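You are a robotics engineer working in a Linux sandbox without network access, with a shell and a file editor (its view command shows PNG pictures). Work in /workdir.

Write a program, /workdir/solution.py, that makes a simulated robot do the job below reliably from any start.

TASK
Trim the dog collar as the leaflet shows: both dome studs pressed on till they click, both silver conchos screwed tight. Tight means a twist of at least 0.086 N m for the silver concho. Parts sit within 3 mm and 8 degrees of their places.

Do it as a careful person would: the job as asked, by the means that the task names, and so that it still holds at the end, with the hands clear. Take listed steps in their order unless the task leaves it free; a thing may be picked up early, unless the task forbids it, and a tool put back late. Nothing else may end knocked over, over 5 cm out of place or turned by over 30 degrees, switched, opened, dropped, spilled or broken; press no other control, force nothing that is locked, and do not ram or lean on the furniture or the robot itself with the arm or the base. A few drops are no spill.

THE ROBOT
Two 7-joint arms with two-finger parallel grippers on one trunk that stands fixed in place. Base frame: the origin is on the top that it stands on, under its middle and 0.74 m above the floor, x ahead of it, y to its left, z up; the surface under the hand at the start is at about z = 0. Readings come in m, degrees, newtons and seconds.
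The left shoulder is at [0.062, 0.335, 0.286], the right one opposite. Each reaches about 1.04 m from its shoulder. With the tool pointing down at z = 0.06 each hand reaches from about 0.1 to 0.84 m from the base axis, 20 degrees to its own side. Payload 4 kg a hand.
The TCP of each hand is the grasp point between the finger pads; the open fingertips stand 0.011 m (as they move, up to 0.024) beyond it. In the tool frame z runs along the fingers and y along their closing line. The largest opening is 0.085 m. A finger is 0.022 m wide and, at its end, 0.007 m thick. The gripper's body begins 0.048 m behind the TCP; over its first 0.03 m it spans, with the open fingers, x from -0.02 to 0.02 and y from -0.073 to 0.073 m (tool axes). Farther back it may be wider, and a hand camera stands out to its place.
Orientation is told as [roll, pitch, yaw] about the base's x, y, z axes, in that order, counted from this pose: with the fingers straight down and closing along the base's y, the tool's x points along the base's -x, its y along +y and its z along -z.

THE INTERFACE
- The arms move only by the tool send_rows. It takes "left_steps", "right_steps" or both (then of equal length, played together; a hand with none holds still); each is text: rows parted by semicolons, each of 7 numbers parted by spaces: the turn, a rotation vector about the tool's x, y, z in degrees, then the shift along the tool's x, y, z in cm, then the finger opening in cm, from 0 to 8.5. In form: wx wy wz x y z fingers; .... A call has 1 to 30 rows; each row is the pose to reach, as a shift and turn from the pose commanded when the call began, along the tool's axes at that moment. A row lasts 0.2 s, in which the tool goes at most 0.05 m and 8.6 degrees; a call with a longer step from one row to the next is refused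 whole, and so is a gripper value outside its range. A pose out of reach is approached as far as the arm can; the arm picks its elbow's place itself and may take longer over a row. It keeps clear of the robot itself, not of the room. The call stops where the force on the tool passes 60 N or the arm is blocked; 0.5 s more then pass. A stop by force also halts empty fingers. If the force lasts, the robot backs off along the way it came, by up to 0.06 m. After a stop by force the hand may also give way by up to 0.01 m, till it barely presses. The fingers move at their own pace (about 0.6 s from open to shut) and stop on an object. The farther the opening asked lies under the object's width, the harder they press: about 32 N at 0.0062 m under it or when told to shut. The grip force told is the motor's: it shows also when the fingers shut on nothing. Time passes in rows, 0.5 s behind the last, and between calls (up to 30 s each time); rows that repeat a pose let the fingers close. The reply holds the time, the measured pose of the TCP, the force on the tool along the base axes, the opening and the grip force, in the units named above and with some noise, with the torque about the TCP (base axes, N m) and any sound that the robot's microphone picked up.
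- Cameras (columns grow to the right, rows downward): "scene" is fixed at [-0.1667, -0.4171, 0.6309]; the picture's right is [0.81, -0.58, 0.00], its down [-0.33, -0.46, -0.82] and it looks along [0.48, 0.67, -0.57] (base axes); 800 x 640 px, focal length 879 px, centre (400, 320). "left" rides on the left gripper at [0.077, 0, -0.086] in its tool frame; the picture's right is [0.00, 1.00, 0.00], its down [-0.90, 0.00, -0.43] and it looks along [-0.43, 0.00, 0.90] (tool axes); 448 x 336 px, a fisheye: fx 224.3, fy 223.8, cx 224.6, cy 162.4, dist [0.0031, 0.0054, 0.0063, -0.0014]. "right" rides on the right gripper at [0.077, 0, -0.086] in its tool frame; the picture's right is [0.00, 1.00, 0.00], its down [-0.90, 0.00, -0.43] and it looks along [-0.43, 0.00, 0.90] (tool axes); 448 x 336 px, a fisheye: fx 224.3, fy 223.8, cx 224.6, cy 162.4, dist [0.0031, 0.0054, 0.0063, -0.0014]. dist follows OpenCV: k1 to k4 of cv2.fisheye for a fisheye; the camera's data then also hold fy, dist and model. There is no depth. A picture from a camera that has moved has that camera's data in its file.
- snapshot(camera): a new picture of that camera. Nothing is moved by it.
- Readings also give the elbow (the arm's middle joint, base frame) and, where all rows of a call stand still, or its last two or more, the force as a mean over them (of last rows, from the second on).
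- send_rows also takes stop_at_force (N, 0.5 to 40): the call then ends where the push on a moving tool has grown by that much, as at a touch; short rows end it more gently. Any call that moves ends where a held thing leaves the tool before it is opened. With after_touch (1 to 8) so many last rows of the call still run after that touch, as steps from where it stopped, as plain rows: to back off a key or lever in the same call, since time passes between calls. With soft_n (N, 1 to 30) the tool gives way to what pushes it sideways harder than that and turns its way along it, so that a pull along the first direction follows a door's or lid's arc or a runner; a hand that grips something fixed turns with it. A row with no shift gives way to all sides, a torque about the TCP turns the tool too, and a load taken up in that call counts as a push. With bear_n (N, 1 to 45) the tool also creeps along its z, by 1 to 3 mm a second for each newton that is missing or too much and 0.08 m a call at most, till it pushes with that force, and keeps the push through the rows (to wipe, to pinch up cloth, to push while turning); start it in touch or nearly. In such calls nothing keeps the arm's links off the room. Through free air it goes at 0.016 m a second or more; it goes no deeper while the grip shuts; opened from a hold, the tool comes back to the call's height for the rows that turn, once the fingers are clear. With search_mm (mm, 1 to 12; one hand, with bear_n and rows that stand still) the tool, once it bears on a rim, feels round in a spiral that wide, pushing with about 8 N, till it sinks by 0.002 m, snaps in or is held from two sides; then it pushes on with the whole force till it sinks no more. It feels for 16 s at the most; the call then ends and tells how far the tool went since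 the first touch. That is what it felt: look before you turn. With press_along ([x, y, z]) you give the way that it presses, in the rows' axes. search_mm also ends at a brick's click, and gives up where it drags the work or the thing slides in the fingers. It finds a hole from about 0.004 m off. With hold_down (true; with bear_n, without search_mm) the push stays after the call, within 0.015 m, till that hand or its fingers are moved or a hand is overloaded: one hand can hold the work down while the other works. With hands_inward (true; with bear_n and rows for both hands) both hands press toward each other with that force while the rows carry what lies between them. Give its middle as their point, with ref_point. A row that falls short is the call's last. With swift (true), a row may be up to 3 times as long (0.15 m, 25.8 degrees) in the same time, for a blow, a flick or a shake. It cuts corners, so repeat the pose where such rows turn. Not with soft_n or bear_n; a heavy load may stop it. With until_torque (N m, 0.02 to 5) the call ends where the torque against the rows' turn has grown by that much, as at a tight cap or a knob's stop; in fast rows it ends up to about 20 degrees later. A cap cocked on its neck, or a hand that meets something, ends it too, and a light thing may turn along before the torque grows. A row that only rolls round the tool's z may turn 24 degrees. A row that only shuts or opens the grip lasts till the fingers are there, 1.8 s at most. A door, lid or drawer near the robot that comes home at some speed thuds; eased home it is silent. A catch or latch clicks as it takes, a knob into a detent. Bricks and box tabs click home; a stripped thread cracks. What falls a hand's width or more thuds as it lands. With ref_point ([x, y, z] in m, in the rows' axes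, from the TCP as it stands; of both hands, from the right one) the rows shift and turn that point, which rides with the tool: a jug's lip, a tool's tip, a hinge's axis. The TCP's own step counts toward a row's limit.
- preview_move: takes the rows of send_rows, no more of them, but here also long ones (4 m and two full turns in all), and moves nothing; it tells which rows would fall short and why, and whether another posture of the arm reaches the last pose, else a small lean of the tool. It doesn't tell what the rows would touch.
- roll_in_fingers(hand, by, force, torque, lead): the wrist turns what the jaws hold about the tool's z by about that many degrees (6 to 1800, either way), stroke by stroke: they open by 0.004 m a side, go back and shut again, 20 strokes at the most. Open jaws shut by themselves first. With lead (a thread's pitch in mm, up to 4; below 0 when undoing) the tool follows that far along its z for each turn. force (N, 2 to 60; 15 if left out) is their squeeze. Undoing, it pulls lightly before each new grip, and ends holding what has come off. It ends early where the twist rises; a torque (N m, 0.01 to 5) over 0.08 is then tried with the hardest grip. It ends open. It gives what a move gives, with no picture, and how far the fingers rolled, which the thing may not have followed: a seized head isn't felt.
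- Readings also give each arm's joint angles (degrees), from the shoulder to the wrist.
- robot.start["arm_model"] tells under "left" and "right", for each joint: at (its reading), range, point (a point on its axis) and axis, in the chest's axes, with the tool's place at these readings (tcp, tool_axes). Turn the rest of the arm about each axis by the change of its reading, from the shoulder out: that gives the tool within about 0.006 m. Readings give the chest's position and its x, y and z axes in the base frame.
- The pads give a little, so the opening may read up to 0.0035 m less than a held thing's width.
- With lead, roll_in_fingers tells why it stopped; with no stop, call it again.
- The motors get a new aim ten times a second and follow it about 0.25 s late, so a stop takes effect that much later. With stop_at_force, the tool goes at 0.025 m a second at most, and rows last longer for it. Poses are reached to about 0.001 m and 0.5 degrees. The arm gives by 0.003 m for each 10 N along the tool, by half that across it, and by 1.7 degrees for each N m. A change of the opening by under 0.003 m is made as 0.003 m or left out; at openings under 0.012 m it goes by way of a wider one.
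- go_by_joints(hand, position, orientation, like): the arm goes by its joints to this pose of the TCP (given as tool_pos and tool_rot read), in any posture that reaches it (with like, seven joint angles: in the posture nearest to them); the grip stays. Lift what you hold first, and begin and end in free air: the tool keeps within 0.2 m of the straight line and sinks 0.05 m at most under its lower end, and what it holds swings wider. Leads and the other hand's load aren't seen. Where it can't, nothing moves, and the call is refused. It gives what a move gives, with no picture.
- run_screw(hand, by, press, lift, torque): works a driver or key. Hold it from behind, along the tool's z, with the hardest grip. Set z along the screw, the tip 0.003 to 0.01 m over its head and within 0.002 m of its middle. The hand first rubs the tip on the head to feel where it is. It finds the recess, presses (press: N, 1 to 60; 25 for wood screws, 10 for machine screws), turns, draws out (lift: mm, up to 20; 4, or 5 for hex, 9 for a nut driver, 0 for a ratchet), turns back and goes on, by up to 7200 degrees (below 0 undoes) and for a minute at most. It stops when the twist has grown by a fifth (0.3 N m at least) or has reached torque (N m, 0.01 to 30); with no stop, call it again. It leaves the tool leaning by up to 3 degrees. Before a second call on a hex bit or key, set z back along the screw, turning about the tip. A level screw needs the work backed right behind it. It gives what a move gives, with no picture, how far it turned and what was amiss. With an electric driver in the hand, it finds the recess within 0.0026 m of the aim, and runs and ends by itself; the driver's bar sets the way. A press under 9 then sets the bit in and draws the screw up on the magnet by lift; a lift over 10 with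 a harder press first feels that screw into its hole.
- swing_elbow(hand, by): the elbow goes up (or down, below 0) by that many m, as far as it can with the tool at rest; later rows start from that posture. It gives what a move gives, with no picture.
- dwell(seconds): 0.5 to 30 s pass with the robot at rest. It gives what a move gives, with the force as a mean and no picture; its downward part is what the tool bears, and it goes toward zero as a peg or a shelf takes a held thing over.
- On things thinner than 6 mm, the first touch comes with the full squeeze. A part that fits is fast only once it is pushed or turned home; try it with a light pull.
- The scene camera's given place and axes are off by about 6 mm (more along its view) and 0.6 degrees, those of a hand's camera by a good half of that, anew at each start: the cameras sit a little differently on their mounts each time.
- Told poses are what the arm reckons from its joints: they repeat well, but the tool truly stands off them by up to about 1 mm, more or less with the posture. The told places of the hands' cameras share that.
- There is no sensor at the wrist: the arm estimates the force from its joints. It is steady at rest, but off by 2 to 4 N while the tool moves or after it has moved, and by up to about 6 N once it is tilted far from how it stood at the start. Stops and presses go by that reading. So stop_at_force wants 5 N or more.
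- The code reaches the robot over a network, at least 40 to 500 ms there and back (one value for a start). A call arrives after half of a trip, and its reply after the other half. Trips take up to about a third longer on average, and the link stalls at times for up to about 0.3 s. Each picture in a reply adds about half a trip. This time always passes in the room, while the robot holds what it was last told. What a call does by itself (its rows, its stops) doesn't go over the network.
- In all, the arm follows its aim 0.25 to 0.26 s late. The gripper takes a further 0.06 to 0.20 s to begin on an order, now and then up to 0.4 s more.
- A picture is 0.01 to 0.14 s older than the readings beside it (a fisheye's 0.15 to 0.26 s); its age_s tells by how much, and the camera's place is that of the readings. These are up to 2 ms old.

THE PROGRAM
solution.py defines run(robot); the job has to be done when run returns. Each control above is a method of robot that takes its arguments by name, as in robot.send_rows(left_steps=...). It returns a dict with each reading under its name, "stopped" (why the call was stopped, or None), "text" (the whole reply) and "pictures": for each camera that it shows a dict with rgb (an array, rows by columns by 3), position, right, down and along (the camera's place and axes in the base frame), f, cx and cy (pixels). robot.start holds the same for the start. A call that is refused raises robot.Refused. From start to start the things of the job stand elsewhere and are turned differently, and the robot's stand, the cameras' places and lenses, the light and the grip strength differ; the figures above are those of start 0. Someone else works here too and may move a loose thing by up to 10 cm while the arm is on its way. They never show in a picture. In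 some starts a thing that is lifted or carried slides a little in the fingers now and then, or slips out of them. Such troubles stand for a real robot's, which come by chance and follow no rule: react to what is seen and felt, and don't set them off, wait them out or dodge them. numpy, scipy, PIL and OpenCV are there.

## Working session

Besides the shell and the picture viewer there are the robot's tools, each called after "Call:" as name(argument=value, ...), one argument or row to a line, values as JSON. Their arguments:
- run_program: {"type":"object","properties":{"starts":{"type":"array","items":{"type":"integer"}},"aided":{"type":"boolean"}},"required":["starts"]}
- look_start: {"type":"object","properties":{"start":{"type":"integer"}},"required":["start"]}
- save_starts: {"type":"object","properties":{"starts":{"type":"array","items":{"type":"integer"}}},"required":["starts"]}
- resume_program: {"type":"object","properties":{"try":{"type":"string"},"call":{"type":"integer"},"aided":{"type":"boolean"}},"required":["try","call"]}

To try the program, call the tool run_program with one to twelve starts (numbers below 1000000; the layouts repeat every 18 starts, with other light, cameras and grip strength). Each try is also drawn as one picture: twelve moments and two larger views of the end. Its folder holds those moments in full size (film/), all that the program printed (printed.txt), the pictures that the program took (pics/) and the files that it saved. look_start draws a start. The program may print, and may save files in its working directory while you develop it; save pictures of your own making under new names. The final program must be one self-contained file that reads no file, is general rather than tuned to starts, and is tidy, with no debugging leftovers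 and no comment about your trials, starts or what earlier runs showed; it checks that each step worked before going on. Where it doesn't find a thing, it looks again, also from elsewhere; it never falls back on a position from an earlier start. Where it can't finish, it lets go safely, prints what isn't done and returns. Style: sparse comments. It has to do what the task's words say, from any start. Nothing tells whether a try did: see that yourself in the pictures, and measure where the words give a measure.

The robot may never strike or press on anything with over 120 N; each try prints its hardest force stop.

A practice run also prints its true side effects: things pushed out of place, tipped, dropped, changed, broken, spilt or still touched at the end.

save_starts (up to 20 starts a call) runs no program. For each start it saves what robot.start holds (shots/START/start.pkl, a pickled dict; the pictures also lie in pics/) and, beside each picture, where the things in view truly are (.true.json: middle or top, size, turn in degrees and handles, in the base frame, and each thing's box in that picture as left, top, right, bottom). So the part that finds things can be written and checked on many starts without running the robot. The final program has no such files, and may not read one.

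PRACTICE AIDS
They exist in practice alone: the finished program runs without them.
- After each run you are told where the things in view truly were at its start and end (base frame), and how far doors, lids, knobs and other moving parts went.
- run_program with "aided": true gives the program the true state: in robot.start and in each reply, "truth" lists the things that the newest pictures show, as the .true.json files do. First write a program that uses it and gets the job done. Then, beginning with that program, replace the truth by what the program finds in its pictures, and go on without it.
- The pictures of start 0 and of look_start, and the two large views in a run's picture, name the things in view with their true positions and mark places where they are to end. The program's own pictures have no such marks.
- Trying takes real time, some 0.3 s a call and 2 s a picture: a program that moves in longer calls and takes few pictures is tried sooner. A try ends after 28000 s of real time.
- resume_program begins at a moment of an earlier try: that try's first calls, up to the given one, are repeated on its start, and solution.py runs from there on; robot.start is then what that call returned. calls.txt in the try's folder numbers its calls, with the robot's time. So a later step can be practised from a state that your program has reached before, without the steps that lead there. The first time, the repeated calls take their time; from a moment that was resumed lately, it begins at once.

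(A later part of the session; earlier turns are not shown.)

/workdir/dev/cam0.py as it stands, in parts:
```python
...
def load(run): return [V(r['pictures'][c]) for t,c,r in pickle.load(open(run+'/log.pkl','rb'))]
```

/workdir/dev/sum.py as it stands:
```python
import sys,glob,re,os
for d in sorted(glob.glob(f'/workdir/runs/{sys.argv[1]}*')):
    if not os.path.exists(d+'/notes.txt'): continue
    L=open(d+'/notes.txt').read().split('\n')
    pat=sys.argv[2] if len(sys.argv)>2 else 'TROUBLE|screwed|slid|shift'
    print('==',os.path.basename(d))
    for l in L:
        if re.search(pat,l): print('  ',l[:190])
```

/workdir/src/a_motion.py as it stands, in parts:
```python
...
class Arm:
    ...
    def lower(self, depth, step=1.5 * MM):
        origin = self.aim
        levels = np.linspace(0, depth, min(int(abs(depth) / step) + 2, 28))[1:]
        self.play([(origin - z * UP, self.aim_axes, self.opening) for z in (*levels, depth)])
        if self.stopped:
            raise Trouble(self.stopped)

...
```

```bash
cd /workdir && python3 dev/sum.py 045 'screwed|TROUBLE' | cut -c1-260; cat dev/strokes.py
```

```text
== 045_start312
   #301 v39 t567 screwed [0.19, 0.14, 0.37, 0.09, 0.21] -0.48
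   #304 v40 t572 TROUBLE the collar is not as it was
   #454 v59 t903 screwed [0.22, 0.19, -0.06, 0.1, 0.12, 0.12, 0.07, 0.03, 0.25, 0.22] -0.68
== 045_start313
   #326 v39 t658 screwed [-0.08, 0.04, -0.14, 0.1, -0.03, 0.15, 0.16, 0.22, 0.02, 0.02, 0.06, 0.25, 0.14, 0.26] -0.72
   #329 v40 t663 TROUBLE the collar is not as it was
   #477 v59 t1003 screwed [0.03, 0.01, 0.0, 0.09, 0.18, 0.09, 0.19, 0.06, 0.34] -1.06
== 045_start314
   #304 v39 t591 screwed [0.32, 0.51, 0.11, 0.24, 0.1] -0.60
   #410 v44 t835 screwed [0.15, 0.21, 0.06, 0.29, 0.11] -0.82
== 045_start315
   #328 v39 t568 screwed [0.14, 0.02, 0.09, 0.17, 0.22] -0.29
   #345 v42 t589 TROUBLE the right arm fell short (stopped in row 5 (right hand): the held thing left the tool; the commanded pose is now the measured one)
   #379 v57 t648 TROUBLE the concho is not where it seemed to be
   #523 v76 t958 screwed [0.19, 0.14, 0.12, -0.04, -0.07, 0.25, 0.22, 0.31] -0.71
== 045_start316
   #302 v39 t528 screwed [0.24, 0.16, 0.15, 0.03, 0.29] -0.63
   #406 v44 t750 screwed [0.17, 0.17, 0.0, 0.0, 0.2, 0.27] -0.85
== 045_start317
   #304 v39 t567 screwed [-0.01, 0.02, 0.27, 0.13, 0.24] -0.55
   #413 v44 t811 screwed [0.18, 0.04, 0.01, 0.19, 0.18, 0.16, -0.1, 0.22] -0.63
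== 045_start318
   #298 v39 t575 screwed [0.15, 0.3, 0.08, 0.33, 0.18] -0.69
   #404 v44 t823 screwed [0.2, 0.28, 0.26, 0.16, 0.22] -0.41
== 045_start319
   #330 v39 t570 screwed [0.05, 0.28, -0.1, 0.03, 0.16, -0.04, 0.09, 0.28, 0.18] -0.52
   #452 v44 t826 screwed [0.16, 0.16, 0.07, -0.26, -0.1, 0.1, 0.21, 0.13, 0.12, 0.03, 0.28] -0.64
== 045_start320
   #305 v39 t553 screwed [0.11, 0.27, -0.07, -0.07, 0.27, 0.18, 0.16, 0.13] -0.67
   #323 v42 t578 TROUBLE the right arm fell short (stopped in row 5 (right hand): the held thing left the tool; the commanded pose is now the measured one)
   #481 v61 t924 screwed [-0.1, 0.06, 0.13, -0.13, 0.06, 0.16, 0.04, 0.11, 0.15, 0.14, 0.08, 0.07, 0.22] -0.45
== 045_start321
   #293 v39 t586 screwed [0.19, 0.0, 0.4, 0.31, -0.16] -0.61
   #438 v44 t928 screwed [0.23, 0.07, -0.09, 0.06, -0.01, 0.02, 0.18, 0.18, 0.09, -0.02, 0.05, 0.12, 0.05, 0.06, 0.14, -0.03, 0.01, 0.21, 0.0, 0.2] -0.81
   #439 v44 t931 TROUBLE the concho is not tight
   #513 v56 t1094 screwed [0.01, 0.0, 0.03, 0.1, -0.02, 0.12, 0.12, 0.02, 0.09, 0.19, 0.27] -0.49
== 045_start322
   #67 v15 t109 TROUBLE the plate is not on its place
   #350 v51 t607 screwed [0.19, 0.09, 0.04, 0.17, 0.2] -0.63
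   #353 v52 t611 TROUBLE the collar is not as it was
   #507 v69 t931 screwed [0.17, 0.02, 0.24, 0.0, 0.0, 0.07, 0.22, 0.16, 0.26] -0.64
== 045_start323
   #325 v39 t716 screwed [0.19, 0.19, 0.15, 0.08, -0.01, 0.09, 0.06, 0.08, -0.16, 0.34, -0.1, 0.08, 0.35] -0.54
   #344 v42 t749 TROUBLE the right arm fell short (stopped in row 5 (right hand): the held thing left the tool; the commanded pose is now the measured one)
   #390 v59 t854 TROUBLE the concho is not in the fingers
   #436 v76 t952 TROUBLE the concho is not in the fingers
   #480 v92 t1058 TROUBLE the concho had to be slid clear
   #641 v111 t1464 screwed [0.14, 0.1, 0.06, 0.03, -0.02, 0.1, 0.05, -0.07, 0.26, 0.06, 0.28, 0.19] -0.24
import sys,glob,re,numpy as np
allf=[];allt=[]
for d in sorted(sum([glob.glob(f'/workdir/runs/{p}*') for p in sys.argv[1:]],[])):
    try: L=open(d+'/notes.txt').read().split('\n')
    except: continue
    S=[]
    for l in L:
        m=re.search(r'stroke (-?[\d.]+) (-?\d+) g(\d+) F(-?\d+) TRUE\[(.*?)\] y(-?\d+)',l)
        if m: S.append((float(m[1]),int(m[2]),int(m[3]),int(m[4]),int(m[6]),float(m[5].split()[2])))
        m=re.search(r'screwed (\[.*?\])(.*)',l)
        if m and S:
            n=len(eval(m[1])); free,fin=S[:-n],S[-n:]
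            ys=[s[4] for s in S]; dy=[(a-b+90)%360-90 for a,b in zip(ys,ys[1:])]
            cmd=sum(s[1] for s in free[1:]); 
            print(d[-11:],f"free n{len(free)} mean {np.mean([s[0] for s in free]):.3f} sd {np.std([s[0] for s in free]):.3f} | fin mean {np.mean([s[0] for s in fin]):.3f} g{np.median([s[2] for s in fin]):.0f} total {free[0][1]+sum(dy)} slipfree {cmd-sum(dy[:len(free)-1])} creep {dy[-n:]}",m[2])
            allf+=[s[0] for s in free[:-1]]; allt+=[s[0] for s in fin[1:] if s[2]<24]
            S=[]
print(np.mean(allf),np.std(allf),len(allf),np.mean(allt),np.std(allt),len(allt))
```

```bash
cd /workdir && grep -n 'stroke\|screwed\|TROUBLE' runs/045_start321/notes.txt | cut -c1-170 | tail -100
```

```text
87:#222 v39 t396 stroke 0.03 120 g21 F6   ['heard: snap']
88:#225 v39 t405 stroke -0.18 120 g17 F5   ['heard: snap']
89:#228 v39 t413 stroke 0.15 120 g17 F4   ['heard: snap']
90:#231 v39 t422 stroke -0.06 120 g17 F5   ['heard: snap']
91:#234 v39 t430 stroke -0.11 120 g18 F4   ['heard: snap']
92:#237 v39 t439 stroke -0.14 120 g17 F5   ['heard: snap']
93:#240 v39 t447 stroke -0.17 120 g18 F3   ['heard: snap']
94:#243 v39 t456 stroke -0.14 120 g18 F6   ['heard: snap']
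95:#246 v39 t465 stroke -0.05 120 g18 F4   ['heard: snap']
96:#249 v39 t474 stroke 0.24 120 g17 F4   ['heard: snap']
97:#252 v39 t482 stroke -0.17 120 g17 F3   ['heard: snap']
98:#255 v39 t491 stroke -0.08 120 g17 F3   ['heard: snap']
99:#258 v39 t500 stroke 0.08 120 g17 F4   ['heard: snap']
100:#261 v39 t509 stroke 0.10 120 g17 F4   ['heard: snap']
101:#264 v39 t517 stroke -0.06 120 g18 F5   ['heard: snap']
102:#267 v39 t525 stroke 0.07 120 g18 F5   ['heard: snap']
103:#270 v39 t533 stroke 0.01 120 g18 F5   ['heard: snap']
104:#273 v39 t540 stroke 0.10 11 g18 F6   ['heard: snap']
105:#276 v39 t546 stroke 0.19 29 g27 F5   ['heard: snap']
106:#279 v39 t552 stroke 0.00 36 g25 F5   ['heard: snap']
107:#282 v39 t560 stroke 0.40 42 g26 F6   ['heard: snap']
108:#285 v39 t567 stroke 0.31 48 g24 F3   ['heard: snap']
109:#288 v39 t576 stroke -0.16 42 g27 F-1   ['heard: snap']
110:#293 v39 t586 screwed [0.19, 0.0, 0.4, 0.31, -0.16] -0.61
122:#325 v44 t641 stroke -0.08 120 g21 F4   ['heard: snap']
123:#328 v44 t650 stroke -0.05 120 g21 F4   ['heard: snap']
124:#331 v44 t658 stroke 0.10 120 g16 F5   ['heard: snap']
125:#334 v44 t666 stroke 0.08 120 g20 F2   ['heard: snap']
126:#337 v44 t674 stroke 0.01 120 g17 F4   ['heard: snap']
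127:#340 v44 t682 stroke -0.11 120 g18 F4   ['heard: snap']
128:#343 v44 t691 stroke -0.26 120 g18 F6   ['heard: snap']
129:#346 v44 t700 stroke -0.02 120 g18 F8   ['heard: snap']
130:#349 v44 t708 stroke -0.04 120 g17 F4   ['heard: snap']
131:#352 v44 t717 stroke 0.16 120 g18 F3   ['heard: snap']
132:#355 v44 t725 stroke -0.01 120 g18 F6   ['heard: snap']
133:#358 v44 t734 stroke 0.09 120 g18 F4   ['heard: snap']
134:#361 v44 t742 stroke -0.12 120 g18 F4   ['heard: snap']
135:#364 v44 t750 stroke -0.13 120 g18 F6   ['heard: snap']
136:#367 v44 t759 stroke 0.12 120 g18 F5   ['heard: snap']
137:#370 v44 t767 stroke -0.05 120 g18 F4   ['heard: snap']
138:#373 v44 t776 stroke 0.06 120 g18 F6   ['heard: snap']
139:#376 v44 t783 stroke 0.23 30 g27 F5   ['heard: snap']
140:#379 v44 t789 stroke 0.07 36 g25 F5   ['heard: snap']
141:#382 v44 t796 stroke -0.09 42 g26 F3   ['heard: snap']
142:#385 v44 t802 stroke 0.06 48 g24 F4   ['heard: snap']
143:#388 v44 t810 stroke -0.01 54 g25 F2   ['heard: snap']
144:#391 v44 t816 stroke 0.02 30 g26 F2   ['heard: snap']
145:#394 v44 t824 stroke 0.18 36 g27 F4   ['heard: snap']
146:#397 v44 t829 stroke 0.18 42 g27 F4   ['heard: snap']
147:#400 v44 t837 stroke 0.09 48 g24 F3   ['heard: snap']
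148:#403 v44 t844 stroke -0.02 54 g24 F6   ['heard: snap']
149:#406 v44 t851 stroke 0.05 13 g44 F-1   ['heard: snap']
150:#409 v44 t857 stroke 0.12 5 g44 F-1   ['heard: snap']
151:#412 v44 t864 stroke 0.05 41 g44 F4   ['heard: snap']
152:#415 v44 t871 stroke 0.06 47 g44 F4   ['heard: snap']
153:#418 v44 t880 stroke 0.14 54 g44 F4   ['heard: snap']
154:#421 v44 t886 stroke -0.03 25 g44 F-0   ['heard: snap']
155:#424 v44 t894 stroke 0.01 33 g44 F-1   ['heard: snap']
156:#427 v44 t900 stroke 0.21 41 g43 F4   ['heard: snap']
157:#430 v44 t908 stroke 0.00 10 g44 F-0   ['heard: snap']
158:#433 v44 t915 stroke 0.20 54 g44 F5   ['heard: snap']
159:#438 v44 t928 screwed [0.23, 0.07, -0.09, 0.06, -0.01, 0.02, 0.18, 0.18, 0.09, -0.02, 0.05, 0.12, 0.05, 0.06, 0.14, -0.03, 0.01, 0.21, 0.0, 0.2] -0.81
160:#439 v44 t931 TROUBLE the concho is not tight
180:#478 v56 t1010 stroke 0.01 29 g26 F4   ['heard: snap']
181:#481 v56 t1017 stroke 0.00 36 g26 F4   ['heard: snap']
182:#484 v56 t1025 stroke 0.03 42 g27 F4   ['heard: snap']
183:#487 v56 t1031 stroke 0.10 48 g26 F5   ['heard: snap']
184:#490 v56 t1039 stroke -0.02 54 g23 F5   ['heard: snap']
185:#493 v56 t1045 stroke 0.12 29 g26 F6   ['heard: snap']
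186:#496 v56 t1052 stroke 0.12 36 g25 F4   ['heard: snap']
187:#499 v56 t1059 stroke 0.02 42 g27 F6   ['heard: snap']
188:#502 v56 t1068 stroke 0.09 47 g27 F5   ['heard: snap']
189:#505 v56 t1074 stroke 0.19 54 g24 F6   ['heard: snap']
190:#508 v56 t1082 stroke 0.27 10 g44 F-1   ['heard: snap']
191:#513 v56 t1094 screwed [0.01, 0.0, 0.03, 0.1, -0.02, 0.12, 0.12, 0.02, 0.09, 0.19, 0.27] -0.49
```

```bash
cd /workdir && cat src/a_motion.py src/dbg.py src/t_twist.py
```

```text
"""Trim the dog collar: brass plate, two dome studs, two rosettes, two conchos."""
from dataclasses import dataclass
from itertools import product

import cv2
import numpy as np
from scipy.optimize import least_squares
from scipy.spatial.transform import Rotation

MM = 1e-3
UP = np.array([0.0, 0.0, 1.0])
CAMERA_IN_TOOL = np.array([0.077, 0.0, -0.086])
WRIST = 0.31
STIFFNESS = 1800.0


class Trouble(Exception):
    """A step did not work."""


def heading(deg):
    return np.array([np.cos(np.radians(deg)), np.sin(np.radians(deg)), 0.0])


def wrap(deg):
    return (deg + 180.0) % 360.0 - 180.0


def at(xy, z):
    return np.array([xy[0], xy[1], z], float)


def tool_axes(yaw, lean=0.0, roll=0.0):
    """A positive lean points the fingers toward the camera's side."""
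    turn = Rotation.from_euler("xyz", [roll, lean, yaw], degrees=True)
    return turn.as_matrix() * [-1.0, 1.0, -1.0]


def finger_reach(width):
    """How far the fingertips stand beyond the TCP at this opening."""
    return 0.011 + 0.05715 * (np.sqrt(1 - (width / 0.1143 - 0.094) ** 2) - 0.759)


class Arm:
    """One arm; keeps an estimate of the pose last commanded."""

    def __init__(self, robot, side):
        self.robot, self.side = robot, side
        start = robot.start
        model = start["arm_model"][side]
        chest = np.array(start["chest axes"]).T
        self.shoulder = chest @ model["point"][1] + start["chest position"]
        self.sense = -np.sign(np.dot(model["axis"][6], model["tool_axes"][2]))
        self.mount, self.offset = np.zeros(6), np.zeros(3)
        self.heard = []
        self.read(start)
        self.aim, self.aim_axes = self.pos, self.axes
        self.opening = min(self.width, 0.085)

    def read(self, reply):
        get = lambda key: reply[f"{self.side}_{key}"]
        roll, self.lean, self.yaw = get("tool_rot")
        self.pos, self.axes = get("tool_pos") + self.offset, tool_axes(self.yaw, self.lean, roll)
        self.force, self.torque = np.array(get("force")), np.array(get("torque"))
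        self.width, self.grip = get("gripper_width"), get("grip_force")
        self.joints = np.array(get("joint angles"))
        self.stopped = reply["stopped"]
        self.heard += [line for line in reply["text"].split("\n") if line.startswith("heard")]

    def azimuth(self, point):
        d = np.asarray(point)[:2] - self.shoulder[:2]
        return np.degrees(np.arctan2(d[1], d[0]))

    def wrist_turn(self, pos, yaw, lean=0.0):
        """The wrist's turn from the middle of its range, with the elbow up."""
        return wrap(180.0 + yaw - self.azimuth(pos - WRIST * tool_axes(yaw, lean)[:, 2]))

    def way_to(self, pos, yaw, lean, step=0.03):
        """Poses along a straight move that turns the way round that the wrist allows."""
        lean0, yaw0 = Rotation.from_matrix(self.aim_axes * [-1, 1, -1]).as_euler("xyz", True)[1:]
        yaw, lean = yaw0 if yaw is None else yaw, lean0 if lean is None else lean
        swing = self.wrist_turn(pos, yaw, lean) - self.sense * self.joints[6]
        turn = swing + wrap(yaw - yaw0 - swing)
        count = int(max(np.linalg.norm(pos - self.aim) / step, np.hypot(turn, lean - lean0) / 7.5)) + 1
        return [(self.aim + f * (pos - self.aim), yaw0 + f * turn, lean0 + f * (lean - lean0))
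                for f in np.arange(1, count + 1) / count]

    def play(self, poses, **options):
        """Send (position, axes, opening) poses as one call."""
        rows = []
        for pos, axes, opening in poses:
            turn = Rotation.from_matrix(self.aim_axes.T @ axes).as_rotvec(degrees=True)
            shift = self.aim_axes.T @ (pos - self.aim) * 100
            rows.append(" ".join(f"{v:.4f}" for v in (*turn, *shift, opening * 100)))
        self.read(self.robot.send_rows(**{self.side + "_steps": "; ".join(rows)}, **options))
        self.aim, self.aim_axes, self.opening = poses[-1]
        if self.stopped:
            self.aim, self.aim_axes = self.pos, self.axes

    def trust_reading(self, gain):
        """In free air the arm stands where it was told to, but for some scatter."""
        turn = Rotation.from_matrix(self.axes @ self.aim_axes.T).as_rotvec()
        if np.linalg.norm(self.pos - self.aim) > 3 * MM or np.linalg.norm(turn) > 0.03:
            gain = 1.0
        self.aim = self.aim + gain * (self.pos - self.aim)
        self.aim_axes = Rotation.from_rotvec(gain * turn).as_matrix() @ self.aim_axes

    def go(self, pos, yaw=None, lean=None, opening=None, step=0.03, gain=0.5):
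        """Straight move through free air."""
        pos, opening = np.asarray(pos, float), self.opening if opening is None else opening
        path = [(place, tool_axes(*angles), opening) for place, *angles in self.way_to(pos, yaw, lean, step)]
        path.append(path[-1])
        for part in np.array_split(np.arange(len(path)), (len(path) + 21) // 22):
            self.play([path[i] for i in part])
            if self.stopped:
                break
        self.trust_reading(gain)
        if self.stopped or np.linalg.norm(self.pos - pos) > 6 * MM:
            raise Trouble(f"the {self.side} arm fell short ({self.stopped or 'out of reach'})")

    def settle(self, pos, yaw, lean, within=0.3 * MM):
        """Come down on a point until the reading agrees; the joints stick and slip by chance."""
        self.go(pos + 4 * MM * UP, yaw, lean)
        axes, side, bias = tool_axes(yaw, lean), np.zeros(3), np.zeros(3)
        for attempt in range(10):
            self.play([(pos - bias + f * (4 * MM * UP + side), axes, self.opening) for f in (1, 1, 0.6, 0.3, 0, 0)])
            if self.stopped:
                raise Trouble(self.stopped)
            miss = at(self.pos - pos, 0.0)
            if np.linalg.norm(miss) < within * (1 + attempt / 10):
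                break
            side = -1.5 * MM * miss / np.linalg.norm(miss)
            bias += 0.2 * miss
        self.aim = self.pos

    def lower(self, depth, step=1.5 * MM):
        origin = self.aim
        levels = np.linspace(0, depth, min(int(abs(depth) / step) + 2, 28))[1:]
        self.play([(origin - z * UP, self.aim_axes, self.opening) for z in (*levels, depth)])
        if self.stopped:
            raise Trouble(self.stopped)

    def tips(self):
        """Height of the lowest corner of the fingertips."""
        return self.pos[2] - finger_reach(self.width) * -self.axes[2, 2] - 0.011 * abs(self.axes[2, 0])

    def feel(self, height, above, beyond):
        """Touch a surface with the fingertips and tell how far over the expected height it lies."""
        self.go(at(self.aim, self.pos[2] - self.tips() + height + above))
        self.lower(above + beyond)
        return self.tips() - height

    def shift_heights(self, by, views):
        self.offset = self.offset + by * UP
        self.pos, self.aim = self.pos + by * UP, self.aim + by * UP
        for view in views:
            view.told_place = view.told_place + by * UP

    def bear(self, force, shift=0.0):
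        self.play([(self.aim + k / 8 * shift, self.aim_axes, self.opening) for k in range(1, 9)],
                  bear_n=force, press_along=[float(v) for v in -self.aim_axes[2]])
        self.aim = self.pos - force / STIFFNESS * UP

    def rise(self, height):
        if height > self.pos[2] + MM:
            self.lower(self.aim[2] - height, step=6 * MM)
            self.trust_reading(0.5)

    def fingers(self, opening):
        self.play([(self.aim, self.aim_axes, opening)] * 2)

    def look(self):
        picture = self.robot.snapshot(camera=self.side)["pictures"][self.side]
        return View(picture, self)

    def park(self):
        """Fold the arm away, high above the bench."""
        way = self.way_to(self.pos + 0.12 * UP, self.yaw - 60 * self.sense * np.sign(self.joints[6]), None)
        self.play([(place, tool_axes(*angles), self.opening) for place, *angles in way])
        self.aim, self.aim_axes = self.pos, self.axes
        place = [0.52, float(self.shoulder[1]), 0.72]
        self.read(self.robot.go_by_joints(hand=self.side, position=place, orientation=[0, 60, 180]))
        self.aim, self.aim_axes = self.pos, self.axes



# ---- development logging ----
import pickle as _pk, time as _time
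LOG=[]; CALLS=[]; TRUTH={}
class Spy:
    def __init__(s,r): s.r=r; s.start=r.start; s.Refused=r.Refused; s.n=0; s.tag=''; s.truth=r.start.get('truth'); s.t=0
    def __getattr__(s,name):
        f=getattr(s.r,name)
        def g(**kw):
            rep=f(**kw); s.n+=1
            if 'truth' in rep: s.truth=rep['truth']
            if rep.get('time_s'): s.t=rep['time_s']
            CALLS.append((s.n,name,s.tag,kw,{k:v for k,v in rep.items() if k!='pictures'}))
            return rep
        return g
_look=Arm.look
def _l(self):
    pic=self.robot.snapshot(camera=self.side)["pictures"][self.side]
    LOG.append(dict(tag=self.robot.tag,n=self.robot.n,pic=pic,pos=self.pos,axes=self.axes,width=self.width,mount=self.mount.copy(),offset=self.offset.copy(),truth=self.robot.truth,side=self.side))
    return View(pic,self)
Arm.look=_l
def dump():
    _pk.dump(LOG,open('views.pkl','wb')); _pk.dump(CALLS,open('calls.pkl','wb'))
ROBOT=[]
def _f(v):
    if isinstance(v,np.ndarray):
        w=v*1e3
        if len(v)==4: w[3]=v[3]
        return '['+' '.join(f'{x:.2f}'.rstrip('0').rstrip('.') if abs(x)<10 else f'{x:.1f}' for x in w)+']'
    if isinstance(v,(float,np.floating)): return f'{v:.4f}' if abs(v)<.1 else f'{v:.2f}'
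    return str(v)
_NOTES=open('notes.txt','w')
def note(*a):
    r=ROBOT[0]; print(f'#{r.n} v{len(LOG)-1} t{r.t:.0f}',*[_f(v) for v in a],file=_NOTES,flush=True)
def tr(name,p,arm=None):
    T=[t for t in ROBOT[0].truth or [] if t['name'].endswith(name)]
    if not T: return ''
    t=min(T,key=lambda t:np.linalg.norm(np.array(t['centre'][:2])-p[:2]))
    d=np.array([*t['centre'][:2],t['foot_top_z'][0]])-p[:3]*[1,1,arm is not None]
    if arm: d=arm.axes.T@d
    return f"TRUE{_f(d)} y{t['yaw']:.0f} tilt{t['tilt']}"

def run(robot):
    robot = Spy(robot); ROBOT.append(robot)
    robot.start=dict(robot.start); robot.start['arm_model']=ARM_MODEL
    arm = Arm(robot, "right"); arm.shift_heights(0.43e-3,[])
    place=np.array([0.2320,0.1849,(CONCHO.seat+1.4)*MM+finger_reach(CONCHO.width*MM)])
    arm.fingers(LOOSE_GRIP); arm.lower(-.012); arm.trust_reading(1.0); arm.go(place+.008*UP,gain=1.0); arm.go(place+.008*UP)
    arm.look()
    def T(name): 
        t=min([t for t in robot.truth if t['name'].endswith(name)],key=lambda t:np.linalg.norm(np.array(t['centre'][:2])-place[:2]))
        return t['yaw']
    def stroke(yaw,turn,squeeze,bear,limit,step,up=0):
        top=place+up*UP; down=top-bear*UP
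        arc = lambda a, b, s=22: [tool_axes(c) for c in np.linspace(a, b, int(abs(a - b) / s) + 2)]
        arm.play([(top, axes, LOOSE_GRIP) for axes in arc(yaw + wrap(arm.yaw - yaw), yaw) + [tool_axes(yaw)]]
                 + [(pos, tool_axes(yaw), squeeze) for pos in (top, top, down, down)])
        arm.play([(down, axes, squeeze) for axes in arc(yaw, yaw - turn, step)[1:]], until_torque=limit)
        out=int(wrap(yaw-arm.yaw)) if arm.stopped else '-'
        arm.fingers(LOOSE_GRIP)
        return out
    rng=np.random.default_rng(0)
    for step in (4,20):
      for limit in (.05,.1,.15,.2,.3):
        print('air',step,limit,[stroke(-48-rng.uniform(0,50),60,.0,0,limit,step,.014) for i in range(5)])
    arm.go(place+.014*UP,opening=LOOSE_GRIP); arm.go(place)
    for limit in (.1,.15,.2):
        print('rosette',limit,[stroke(-48-rng.uniform(0,50),60,.028,4.5*MM,limit,4) for i in range(4)],T('concho'),T('collar'))
    for limit in (.1,.15,.2,.3,.4):
        print('firm',limit,[(stroke(-48-rng.uniform(0,50),60,.0175,4.5*MM,limit,4),int(wrap(T('collar')-T('concho')+111))) for i in range(4)],T('collar'))
    for limit in (.2,.3,.4,.5):
        print('shut',limit,[(stroke(-48-rng.uniform(0,50),60,.0,4.5*MM,limit,4),int(wrap(T('collar')-T('concho')+111))) for i in range(4)],T('collar'),arm.heard)
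    dump()
```

```bash
cd /workdir && cat dev/calls.py; python3 - <<'E'
import pickle,numpy as np
C=pickle.load(open('runs/045_start321/calls.pkl','rb'))
for n,name,tag,kw,rep in C:
    if 370<=n<=436:
        print(n,kw.get('until_torque',''),np.round(rep['right_tool_pos'],4),np.round(rep['right_tool_rot'],1),rep['right_force'],rep['right_torque'],rep['right_gripper_width'],rep['stopped'])
E
```

```text
import sys,pickle,numpy as np
C=pickle.load(open(f'/workdir/runs/{sys.argv[1]}/calls.pkl','rb'))
a,b=int(sys.argv[2]),int(sys.argv[3])
for n,name,tag,kw,r in C:
    if a<=n<=b:
        if name=='snapshot': print(n,'snap',tag); continue
        rows=kw.get('right_steps','').split(';')
        last=' '.join(f'{float(v):.2f}' for v in rows[-1].split()) if rows[0] else ''
        print(n,f"t{r['time_s']:.0f}",name[:4],len(rows),last,{k:v for k,v in kw.items() if k not in('right_steps','press_along')},'->',np.round(np.array(r['right_tool_pos'])*1e3,1),r['right_tool_rot'],'F',r['right_force'],'Tz',r['right_torque'][2],'w',r['right_gripper_width'],r['stopped'] or '')
370 0.45 [0.2674 0.1329 0.0336] [   0.2    0.  -173.7] [0.0, -1.0, 4.3] [0.04, 0.28, -0.08] 0.0221 None
371  [0.2673 0.1327 0.0336] [   0.2    0.  -173.6] [1.4, -0.9, -1.0] [0.06, 0.23, -0.06] 0.0336 None
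372  [0.2683 0.1323 0.0348] [  0.3  -0.3 -53.7] [-0.3, -2.7, 8.8] [-0.13, 0.2, -0.04] 0.0221 None
373 0.45 [0.2675 0.1326 0.033 ] [-3.000e-01  1.000e-01 -1.736e+02] [-0.4, -0.8, 5.7] [0.18, 0.32, 0.02] 0.0221 None
374  [0.2675 0.1327 0.0329] [   0.     0.2 -173.6] [1.1, 0.1, -0.7] [0.13, 0.28, -0.11] 0.0324 None
375  [0.2687 0.1322 0.035 ] [  0.   -0.2 -53.8] [0.9, -3.0, 9.2] [-0.19, 0.33, -0.1] 0.0221 None
376 0.45 [0.2682 0.1331 0.0332] [  0.2  -0.2 -83.4] [0.0, -1.8, 5.2] [0.11, 0.12, 0.13] 0.0228 None
377  [0.2681 0.133  0.0331] [  0.2  -0.2 -83.4] [-0.6, -1.6, -0.5] [0.2, -0.11, 0.04] 0.0329 None
378  [0.2685 0.1327 0.0346] [ 0.000e+00 -1.000e-01 -1.197e+02] [-0.3, -3.8, 7.2] [0.0, 0.11, -0.08] 0.0223 None
379 0.45 [0.2694 0.1331 0.0327] [   0.     0.2 -155.8] [0.7, -1.1, 4.9] [-0.07, 0.2, -0.01] 0.0223 None
380  [0.2694 0.133  0.0327] [ 0.000e+00  1.000e-01 -1.559e+02] [0.8, 0.0, -0.5] [0.01, 0.2, -0.04] 0.0336 None
381  [0.268  0.132  0.0345] [  0.2  -0.3 -53.8] [-0.5, -1.8, 7.7] [-0.3, -0.06, 0.11] 0.0228 None
382 0.45 [0.2678 0.1335 0.0326] [  0.    0.1 -95.4] [0.6, 0.1, 2.9] [-0.08, 0.11, 0.02] 0.0223 None
383  [0.2686 0.1334 0.0316] [  0.    0.2 -96.1] [2.9, -0.2, 3.2] [0.08, 0.3, -0.13] 0.0329 None
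384  [0.2677 0.1324 0.0353] [ 1.000e-01 -1.000e-01 -1.198e+02] [-2.0, -2.8, 8.7] [0.0, 0.21, -0.06] 0.0228 None
385 0.45 [0.2696 0.1332 0.0327] [ 1.000e-01  4.000e-01 -1.673e+02] [1.2, 0.2, 4.2] [0.16, 0.4, 0.0] 0.0221 None
386  [0.2698 0.1331 0.0327] [ 1.000e-01  4.000e-01 -1.673e+02] [0.7, -0.3, -1.5] [0.12, 0.31, -0.1] 0.0336 None
387  [0.2684 0.1321 0.0346] [  0.2  -0.4 -53.6] [-0.6, -2.1, 6.5] [-0.17, 0.16, -0.01] 0.0223 None
388 0.45 [0.2696 0.1327 0.0327] [ 1.000e-01  2.000e-01 -1.077e+02] [2.9, -0.4, 1.6] [0.04, 0.15, -0.02] 0.0223 None
389  [0.2689 0.1322 0.031 ] [   0.2    0.3 -107.7] [2.4, -0.3, 0.1] [0.03, 0.14, 0.13] 0.0336 None
390  [0.2678 0.1322 0.0344] [ 0.000e+00  1.000e-01 -1.198e+02] [0.2, -3.1, 6.3] [0.12, 0.21, 0.29] 0.0228 None
391 0.45 [0.2687 0.1332 0.0329] [-1.000e-01  2.000e-01 -1.493e+02] [0.4, -1.4, 2.4] [0.01, 0.03, 0.31] 0.0228 None
392  [0.2687 0.1331 0.0329] [   0.     0.  -149.4] [0.3, 0.4, -1.8] [-0.09, 0.13, 0.13] 0.0329 None
393  [0.2679 0.1321 0.0344] [  0.1  -0.2 -53.8] [-0.3, -2.7, 7.4] [-0.06, 0.23, 0.1] 0.0223 None
394 0.45 [0.2695 0.133  0.0323] [  0.    0.  -89.2] [2.4, -0.1, 3.5] [-0.07, 0.29, 0.28] 0.0223 None
395  [0.2691 0.1323 0.0314] [  0.1   0.1 -89.7] [1.4, -0.9, 1.8] [0.03, 0.14, 0.07] 0.0336 None
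396  [0.2679 0.1323 0.035 ] [   0.3   -0.2 -119.8] [0.4, -3.6, 8.2] [0.04, 0.3, 0.04] 0.0223 None
397 0.45 [0.2694 0.1332 0.0326] [ 1.000e-01  4.000e-01 -1.615e+02] [1.0, -0.4, 3.6] [-0.02, 0.05, 0.22] 0.0228 None
398  [0.2694 0.1332 0.0326] [ 1.000e-01  4.000e-01 -1.615e+02] [-0.2, -0.1, -1.3] [0.0, 0.03, 0.06] 0.0329 None
399  [0.2682 0.1319 0.0344] [  0.2  -0.1 -53.9] [1.5, -2.4, 7.1] [-0.19, 0.34, 0.07] 0.0223 None
400 0.45 [0.2688 0.1332 0.0326] [ 1.000e-01  2.000e-01 -1.015e+02] [0.7, 1.0, 3.0] [-0.35, -0.1, 0.16] 0.0228 None
401  [0.2681 0.1331 0.0315] [ 1.00e-01  3.00e-01 -1.02e+02] [2.4, 1.4, 2.0] [-0.03, 0.01, 0.01] 0.0329 None
402  [0.2676 0.132  0.035 ] [ 2.000e-01 -1.000e-01 -1.199e+02] [-0.4, -2.8, 9.1] [-0.05, 0.08, -0.01] 0.0221 None
403 0.45 [0.269  0.1317 0.0328] [  -0.2    0.2 -173.5] [0.5, -1.7, 5.6] [0.0, 0.27, -0.03] 0.0228 None
404  [0.2689 0.1316 0.0328] [  -0.2    0.2 -173.6] [0.3, -0.4, -0.5] [0.09, 0.25, -0.09] 0.0329 None
405  [0.2684 0.1327 0.0345] [  0.1   0.  -53.9] [-0.8, -2.7, 6.4] [-0.08, 0.06, -0.14] 0.0228 None
406 0.45 [0.2682 0.1329 0.0336] [  0.    0.1 -66.2] [0.9, -1.2, -1.1] [-0.05, 0.23, -0.09] 0.0223 stopped in row 2 (right hand): the torque grew by the amount asked; the commanded pose is now the measured one
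407  [0.2682 0.1331 0.0336] [  0.    0.1 -66.2] [1.1, -0.5, -1.2] [0.01, 0.2, -0.13] 0.0331 None
408  [0.2682 0.1328 0.0339] [   0.     0.  -119.4] [-0.6, -2.4, 6.5] [-0.05, 0.09, -0.09] 0.0221 None
409 0.45 [0.268  0.1332 0.0333] [-1.000e-01  1.000e-01 -1.243e+02] [0.2, -0.8, -1.3] [0.17, 0.07, 0.03] 0.0228 stopped in row 2 (right hand): the torque grew by the amount asked; the commanded pose is now the measured one
410  [0.2683 0.1332 0.0333] [-1.000e-01  1.000e-01 -1.243e+02] [0.5, -0.4, -1.2] [0.1, 0.02, 0.01] 0.0329 None
411  [0.2683 0.1322 0.034 ] [  0.   -0.1 -53.6] [0.3, -1.9, 7.2] [-0.33, 0.3, 0.1] 0.0223 None
412 0.45 [0.2709 0.1325 0.0326] [  0.3   0.2 -94.9] [3.3, 0.2, 4.3] [-0.06, 0.29, 0.15] 0.0223 None
413  [0.2707 0.1324 0.0326] [  0.3   0.2 -94.9] [1.3, 0.4, -1.1] [-0.02, 0.2, -0.16] 0.0331 None
414  [0.2689 0.1316 0.0339] [   0.     0.2 -119.8] [1.7, -2.6, 6.5] [-0.37, 0.3, 0.02] 0.0221 None
415 0.45 [0.2692 0.1338 0.0328] [   0.     0.3 -167.1] [0.5, 0.8, 3.9] [-0.16, 0.11, 0.08] 0.0221 None
416  [0.2691 0.1338 0.0327] [   0.     0.3 -167.2] [1.0, 0.5, -0.9] [-0.19, 0.15, -0.16] 0.0331 None
417  [0.2691 0.1319 0.0345] [ -0.1  -0.2 -53.4] [1.2, -2.8, 9.7] [-0.13, 0.19, 0.09] 0.0223 None
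418 0.45 [0.2691 0.1327 0.0326] [   0.     0.2 -107.2] [1.9, -0.1, 4.0] [0.05, 0.27, 0.23] 0.0223 None
419  [0.269  0.1327 0.0325] [   0.     0.2 -107.2] [1.3, -0.5, -0.9] [0.12, 0.23, 0.07] 0.0331 None
420  [0.269  0.1322 0.0339] [   0.     0.2 -119.5] [0.5, -2.2, 5.9] [-0.14, 0.4, -0.09] 0.0228 None
421 0.45 [0.2701 0.1328 0.0328] [   0.     0.  -144.8] [-0.1, -0.5, -0.2] [-0.14, -0.09, -0.12] 0.0223 stopped in row 2 (right hand): the torque grew by the amount asked; the commanded pose is now the measured one
422  [0.27   0.1332 0.0328] [ 1.000e-01  0.000e+00 -1.448e+02] [-0.2, 0.3, -0.2] [-0.15, -0.1, -0.1] 0.0331 None
423  [0.2681 0.1321 0.034 ] [  0.2   0.1 -53.2] [-0.4, -0.8, 4.3] [-0.09, 0.02, -0.12] 0.0223 None
424 0.45 [0.2686 0.133  0.0327] [ -0.1   0.2 -86.4] [1.0, 0.4, -0.6] [-0.26, 0.06, -0.11] 0.0223 stopped in row 2 (right hand): the torque grew by the amount asked; the commanded pose is now the measured one
425  [0.2685 0.133  0.0327] [ -0.1   0.2 -85.9] [-0.1, -0.1, -1.7] [-0.02, -0.01, -0.01] 0.0331 None
426  [0.2689 0.1323 0.0341] [  -0.2    0.2 -119.6] [-0.3, -2.5, 8.7] [-0.19, 0.07, 0.18] 0.0223 None
427 0.45 [0.2692 0.1335 0.0325] [-2.000e-01 -1.000e-01 -1.606e+02] [1.7, -1.2, 3.9] [0.19, 0.14, 0.39] 0.0228 None
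428  [0.2692 0.1334 0.0325] [-2.000e-01 -1.000e-01 -1.607e+02] [1.5, -1.6, -1.0] [0.23, 0.13, 0.06] 0.0336 None
429  [0.2683 0.1324 0.0334] [ -0.1  -0.1 -53.5] [0.8, -2.3, 5.3] [-0.16, 0.39, -0.14] 0.0223 None
430 0.45 [0.2674 0.1326 0.0327] [ -0.3   0.  -63.5] [0.1, -0.5, -0.4] [-0.18, 0.17, -0.14] 0.0228 stopped in row 2 (right hand): the torque grew by the amount asked; the commanded pose is now the measured one
431  [0.2675 0.1327 0.0327] [ -0.3   0.1 -63.5] [0.5, 0.2, -1.0] [-0.23, 0.2, -0.13] 0.0336 None
432  [0.2681 0.1316 0.0339] [-1.000e-01  0.000e+00 -1.199e+02] [-0.9, -2.4, 6.6] [-0.16, 0.08, 0.04] 0.0223 None
433 0.45 [0.2705 0.1328 0.0326] [  -0.2    0.  -173.4] [1.6, 0.3, 4.6] [-0.35, -0.02, 0.24] 0.0228 None
434  [0.2706 0.1326 0.0326] [  -0.2    0.  -173.4] [2.1, 1.2, -0.2] [-0.35, 0.16, -0.03] 0.0329 None
435  [0.2687 0.1326 0.092 ] [  -0.2    0.  -173.9] [0.7, -0.1, -2.0] [-0.07, -0.01, -0.05] 0.0329 None
436  [0.2685 0.1317 0.0915] [  0.3   0.  -87.2] [0.5, -0.4, -2.3] [-0.08, 0.1, -0.03] 0.0 None
```

```bash
cd /workdir && ls runs/045_start321 runs/045_start321/film; ls runs | tail -30
```

```text
runs/045_start321:
calls.pkl
calls.txt
film
film.png
notes.txt
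pics
printed.txt
solution.py
views.pkl

runs/045_start321/film:
00_0s.png
01_43s.png
02_84s.png
03_126s.png
04_179s.png
05_255s.png
06_393s.png
07_542s.png
08_710s.png
09_831s.png
10_974s.png
11_1105s.png
040_start307
040_start308
040_start309
040_start310
040_start311
041_start301
041_start307
042_start13
042_start2
042_start5
042_start8
043_start10
043_start13
043_start3
043_start6
043_start8
044_start3
044_start4
045_start312
045_start313
045_start314
045_start315
045_start316
045_start317
045_start318
045_start319
045_start320
045_start321
045_start322
045_start323
```

```bash
cd /workdir && grep -l '^shut\|^firm' runs/*/printed.txt | while read f; do echo $f; cat $f | cut -c1-200; done; python3 - <<'E'
import pickle,glob,numpy as np,re
# torque stops per run with the squeeze used
for d in sorted(glob.glob('runs/04[05]_start*')):
    C=pickle.load(open(d+'/calls.pkl','rb'))
    out=[]
    for n,name,tag,kw,rep in C:
        if kw.get('until_torque'):
            sq=float(kw['right_steps'].split(';')[-1].split()[-1])
            c='L' if sq>1.9 else 'F' if sq>1 else 'H'
            out.append(c.lower() if not rep['stopped'] else c)
    print(d[-8:],''.join(out))
E
```

```text
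runs/035_start7/printed.txt
air before -0.036 during 0.019 (sd 0.045) g 0.1 F 0.4 tips 8.4 [-152.0, -152.0, -152.0, -152.0, -153.0, -152.0, -152.0, -152.0, -152.0, -151.0] -84.0 97.0 []
rosette before 0.063 during 0.075 (sd 0.060) g 0.7 F 8.2 tips 8.3 [-151.0, -153.0, -154.0, -156.0, -155.0, -155.0, -155.0, -156.0, -158.0, -159.0] -98.0 97.0 []
17.5 before 0.039 during 0.122 (sd 0.040) g 19.1 F 8.7 tips 8.4 [-172.0, -179.0, 175.0, 172.0, 172.0, 172.0, 173.0, 172.0, 172.0, 172.0] -98.0 97.0 []
16.3 before 0.027 during 0.136 (sd 0.063) g 19.7 F 8.3 tips 8.4 [172.0, 172.0, 172.0, 172.0, 172.0, 172.0, 172.0, 172.0, 172.0, 172.0] -98.0 98.0 []
shut before 0.030 during 0.200 (sd 0.060) g 33.7 F 8.3 tips 8.3 [172.0, 172.0, 172.0, 166.0, 163.0, 158.0, 155.0, 151.0, 148.0, 145.0] -101.0 94.0 []
rosette before 0.039 during 0.081 (sd 0.043) g 0.8 F 8.5 tips 8.2 [145.0, 145.0, 145.0, 145.0, 146.0, 146.0, 146.0, 146.0, 146.0, 146.0] -104.0 94.0 []
air before 0.029 during 0.028 (sd 0.043) g 0.1 F -0.1 tips 8.3 [146.0, 145.0, 147.0, 145.0, 147.0, 145.0, 145.0, 146.0, 120.0, 117.0] -134.0 64.0 []
runs/036_start7/printed.txt
air 4 0.05 [2, 16, 16, 19, 0]
air 4 0.1 [2, 7, 16, 3, '-']
air 4 0.15 ['-', 23, '-', '-', '-']
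air 4 0.2 [21, '-', '-', 38, '-']
air 4 0.3 ['-', '-', '-', '-', '-']
air 20 0.05 ['-', 4, 34, 59, 15]
air 20 0.1 ['-', 10, 3, '-', '-']
air 20 0.15 ['-', 34, 49, 19, '-']
air 20 0.2 [6, '-', '-', '-', '-']
air 20 0.3 ['-', '-', '-', '-', '-']
rosette 0.1 ['-', 44, 1, '-'] -151.0 97.0
rosette 0.15 ['-', 12, '-', '-'] -152.0 97.0
rosette 0.2 ['-', '-', '-', '-'] -158.0 97.0
firm 0.1 [(1, 6), (45, 14), (1, 14), (6, 14)] 99.0
firm 0.15 [(5, 14), (34, 17), (3, 16), (5, 16)] 101.0
firm 0.2 [(11, 17), ('-', 21), (28, 22), (42, 23)] 101.0
firm 0.3 [('-', 26), ('-', 27), (54, 29), ('-', 31)] 101.0
firm 0.4 [('-', 35), ('-', 36), (55, 36), (48, 36)] 103.0
shut 0.2 [(6, 36), (1, 36), (8, 36), (7, 36)] 104.0 []
shut 0.3 [(58, 37), ('-', 37), (35, 38), (1, 38)] 101.0 []
shut 0.4 [(19, 38), (52, 39), (11, 39), (28, 38)] 97.0 []
shut 0.5 [(58, 40), (58, 40), (39, 41), (28, 41)] 96.0 []
start300 llllllllllllllllllfffffllllllllllllllllllfffffffff
start301 
start302 llllllllllllllllllffffffffffhllllllllllllllllllfffff
start303 llllllllllllllllllfffffllllllllllllllllllfffff
start304 llllllllllllllllllfffffllllllllllllllllllfffff
start305 llllllllllllllllllfffffllllllllllllllllllfffff
start306 llllllllllllllllllfffffllllllllllllllllllfffff
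start307 
start308 llllllllllllllllllffffffffllllllllllllllllllfffff
start309 llllllllllllllllllfffffllllllllllllllllllfffff
start310 llllllllllllllllllfffffllllllllllllllllllfffff
start311 lllllllllllllllllfffffffllllllllllllllllllfffff
start312 llllllllllllllllllfffFfllllllllllllllllllffffffffff
start313 lllllllllllllllllffffffffffhhhHllllllllllllllllllfffffffff
start314 llllllllllllllllllfffffllllllllllllllllllfffff
start315 llllllllllllllllllfffffllllllllllllllllllffffffff
start316 llllllllllllllllllffffflllllllllllllllllffffff
start317 llllllllllllllllllffffflllllllllllllllllffffffff
start318 lllllllllllllllllfffffllllllllllllllllllfffff
start319 llllllllllllllllllfffffffffllllllllllllllllllffffffffffh
start320 llllllllllllllllllfffffffflllllllllllllllllfffffffffFHHh
start321 llllllllllllllllllffffFlllllllllllllllllffffffffffHHhhhHHhHhffffffffffH
start322 llllllllllllllllllfffffllllllllllllllllllfffffffff
start323 llllllllllllllllllffffffffffHhhllllllllllllllllllffffffffffhh
```

```bash
cd /workdir && python3 - <<'E'
import pickle,glob,numpy as np,re
rows=[]
for d in sorted(glob.glob('runs/04[0-5]_start*')):
    try: C=pickle.load(open(d+'/calls.pkl','rb'))
    except: continue
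    k=0; prev='';
    for i,(n,name,tag,kw,rep) in enumerate(C):
        if kw.get('until_torque') and i+1<len(C):
            sq=float(kw['right_steps'].split(';')[-1].split()[-1])
            c='L' if sq>1.9 else 'F' if sq>1 else 'H'
            if c=='L' and prev!='L': k+=1
            idx = idx+1 if c==prev else 0
            prev=c
            if rep['stopped']: continue
            b,a,o=C[i-1][4]['right_torque'][2],rep['right_torque'][2],C[i+1][4]['right_torque'][2]
            rows.append((d[-12:]+str(k),c,idx,b,a,o,rep['right_force'][2]))
for c in 'LFH':
    R=np.array([r[3:] for r in rows if r[1]==c and (c!='F' or r[2]>0)])
    b,a,o,F=R.T
    print(c,len(R),'b %.3f±%.3f a %.3f±%.3f o %.3f±%.3f | a-b %.3f±%.3f a-o %.3f±%.3f a-(b+o)/2 %.3f±%.3f'%(b.mean(),b.std(),a.mean(),a.std(),o.mean(),o.std(),(a-b).mean(),(a-b).std(),(a-o).mean(),(a-o).std(),(a-(b+o)/2).mean(),(a-(b+o)/2).std()))
keys=sorted(set(r[0] for r in rows))
for k in keys:
    L=np.array([r[3:] for r in rows if r[0]==k and r[1]=='L']); F=np.array([r[3:] for r in rows if r[0]==k and r[1]=='F' and r[2]>0])
    if len(F)==0 or len(L)==0: continue
    print(k,'L a-b %.2f a-o %.2f a %.2f| F n%d a-b %.2f a-o %.2f±%.2f a-La %.2f'%((L[:,1]-L[:,0]).mean(),(L[:,1]-L[:,2]).mean(),L[:,1].mean(),len(F),(F[:,1]-F[:,0]).mean(),(F[:,1]-F[:,2]).mean(),(F[:,1]-F[:,2]).std(),F[:,1].mean()-L[:,1].mean()))
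E
```

```text
L 856 b 0.031±0.118 a 0.057±0.117 o 0.042±0.112 | a-b 0.025±0.108 a-o 0.014±0.034 a-(b+o)/2 0.020±0.061
F 275 b 0.018±0.116 a 0.149±0.130 o 0.030±0.117 | a-b 0.131±0.114 a-o 0.119±0.071 a-(b+o)/2 0.125±0.080
H 15 b 0.071±0.106 a 0.255±0.123 o 0.019±0.124 | a-b 0.185±0.090 a-o 0.237±0.068 a-(b+o)/2 0.211±0.059
040_start3001 L a-b 0.00 a-o 0.01 a -0.00| F n4 a-b 0.14 a-o 0.16±0.06 a-La 0.13
040_start3002 L a-b 0.04 a-o 0.02 a -0.01| F n8 a-b 0.11 a-o 0.11±0.04 a-La 0.05
040_start3021 L a-b 0.03 a-o 0.03 a 0.01| F n9 a-b 0.10 a-o 0.13±0.07 a-La 0.07
040_start3022 L a-b 0.01 a-o 0.01 a 0.02| F n4 a-b 0.22 a-o 0.15±0.07 a-La 0.14
040_start3031 L a-b -0.02 a-o 0.01 a 0.00| F n4 a-b 0.20 a-o 0.13±0.05 a-La 0.15
040_start3032 L a-b 0.05 a-o 0.03 a 0.05| F n4 a-b 0.16 a-o 0.10±0.03 a-La 0.08
040_start3041 L a-b -0.01 a-o 0.02 a 0.13| F n4 a-b 0.10 a-o 0.07±0.03 a-La 0.06
040_start3042 L a-b -0.01 a-o 0.00 a 0.11| F n4 a-b 0.14 a-o 0.12±0.05 a-La 0.13
040_start3051 L a-b 0.03 a-o 0.02 a -0.04| F n4 a-b 0.19 a-o 0.17±0.05 a-La 0.15
040_start3052 L a-b 0.05 a-o 0.00 a -0.05| F n4 a-b 0.19 a-o 0.17±0.03 a-La 0.12
040_start3061 L a-b 0.01 a-o 0.01 a -0.00| F n4 a-b 0.12 a-o 0.10±0.02 a-La 0.09
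040_start3062 L a-b 0.02 a-o 0.01 a 0.01| F n4 a-b 0.20 a-o 0.11±0.07 a-La 0.15
040_start3081 L a-b 0.05 a-o 0.01 a 0.17| F n7 a-b 0.14 a-o 0.10±0.04 a-La 0.07
040_start3082 L a-b 0.05 a-o 0.01 a 0.16| F n4 a-b 0.20 a-o 0.16±0.02 a-La 0.12
040_start3091 L a-b 0.04 a-o 0.03 a -0.05| F n4 a-b 0.19 a-o 0.15±0.03 a-La 0.12
040_start3092 L a-b 0.06 a-o 0.01 a -0.06| F n4 a-b 0.29 a-o 0.21±0.03 a-La 0.20
040_start3101 L a-b 0.04 a-o 0.01 a 0.17| F n4 a-b 0.17 a-o 0.15±0.04 a-La 0.12
040_start3102 L a-b 0.01 a-o 0.01 a 0.17| F n4 a-b 0.19 a-o 0.15±0.03 a-La 0.13
040_start3111 L a-b 0.01 a-o 0.01 a -0.06| F n6 a-b 0.15 a-o 0.13±0.04 a-La 0.11
040_start3112 L a-b 0.02 a-o 0.00 a -0.09| F n4 a-b 0.15 a-o 0.16±0.03 a-La 0.18
041_start3011 L a-b -0.00 a-o 0.02 a 0.08| F n9 a-b 0.09 a-o 0.06±0.06 a-La 0.03
041_start3012 L a-b 0.02 a-o 0.02 a 0.07| F n8 a-b 0.13 a-o 0.10±0.07 a-La 0.10
041_start3071 L a-b 0.03 a-o 0.02 a 0.16| F n2 a-b 0.21 a-o 0.24±0.08 a-La 0.18
041_start3072 L a-b 0.07 a-o 0.01 a 0.13| F n3 a-b 0.20 a-o 0.24±0.03 a-La 0.25
045_start3121 L a-b -0.02 a-o -0.01 a -0.05| F n3 a-b 0.24 a-o 0.14±0.05 a-La 0.20
045_start3122 L a-b 0.04 a-o -0.01 a 0.02| F n9 a-b 0.12 a-o 0.18±0.06 a-La 0.13
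045_start3131 L a-b -0.00 a-o 0.01 a 0.01| F n9 a-b 0.06 a-o 0.09±0.07 a-La 0.05
045_start3132 L a-b 0.02 a-o 0.01 a 0.01| F n8 a-b 0.12 a-o 0.08±0.05 a-La 0.08
045_start3141 L a-b 0.06 a-o 0.02 a 0.06| F n4 a-b 0.24 a-o 0.08±0.06 a-La 0.11
045_start3142 L a-b 0.06 a-o 0.03 a 0.06| F n4 a-b 0.17 a-o 0.10±0.07 a-La 0.05
045_start3151 L a-b 0.07 a-o 0.05 a 0.06| F n4 a-b 0.12 a-o 0.14±0.04 a-La 0.09
045_start3152 L a-b 0.06 a-o 0.03 a 0.05| F n7 a-b 0.13 a-o 0.10±0.05 a-La 0.04
045_start3161 L a-b 0.02 a-o 0.02 a 0.07| F n4 a-b 0.16 a-o 0.18±0.02 a-La 0.12
045_start3162 L a-b 0.05 a-o -0.01 a 0.09| F n5 a-b 0.13 a-o 0.13±0.07 a-La 0.05
045_start3171 L a-b 0.04 a-o 0.03 a 0.24| F n4 a-b 0.17 a-o 0.10±0.05 a-La 0.13
045_start3172 L a-b -0.00 a-o 0.02 a 0.18| F n7 a-b 0.10 a-o 0.09±0.06 a-La 0.07
045_start3181 L a-b 0.03 a-o 0.00 a 0.12| F n4 a-b 0.22 a-o 0.13±0.08 a-La 0.17
045_start3182 L a-b -0.01 a-o 0.00 a 0.10| F n4 a-b 0.23 a-o 0.18±0.04 a-La 0.19
045_start3191 L a-b 0.01 a-o 0.01 a -0.02| F n8 a-b 0.11 a-o 0.08±0.07 a-La 0.08
045_start3192 L a-b 0.04 a-o 0.03 a 0.02| F n9 a-b 0.05 a-o 0.09±0.09 a-La 0.00
045_start3201 L a-b 0.03 a-o 0.05 a 0.30| F n7 a-b 0.12 a-o 0.10±0.05 a-La 0.07
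045_start3202 L a-b 0.04 a-o 0.01 a 0.29| F n8 a-b 0.07 a-o 0.12±0.04 a-La 0.05
045_start3211 L a-b -0.02 a-o 0.01 a -0.04| F n3 a-b 0.24 a-o 0.08±0.04 a-La 0.19
045_start3212 L a-b -0.01 a-o 0.00 a -0.03| F n18 a-b 0.06 a-o 0.13±0.08 a-La 0.11
045_start3221 L a-b 0.06 a-o 0.02 a -0.04| F n4 a-b 0.12 a-o 0.08±0.02 a-La 0.03
045_start3222 L a-b 0.02 a-o 0.01 a -0.05| F n8 a-b 0.12 a-o 0.16±0.05 a-La 0.13
045_start3231 L a-b 0.05 a-o 0.01 a 0.13| F n9 a-b 0.09 a-o 0.12±0.11 a-La 0.04
045_start3232 L a-b -0.00 a-o 0.01 a 0.07| F n9 a-b 0.06 a-o 0.03±0.05 a-La 0.04
```

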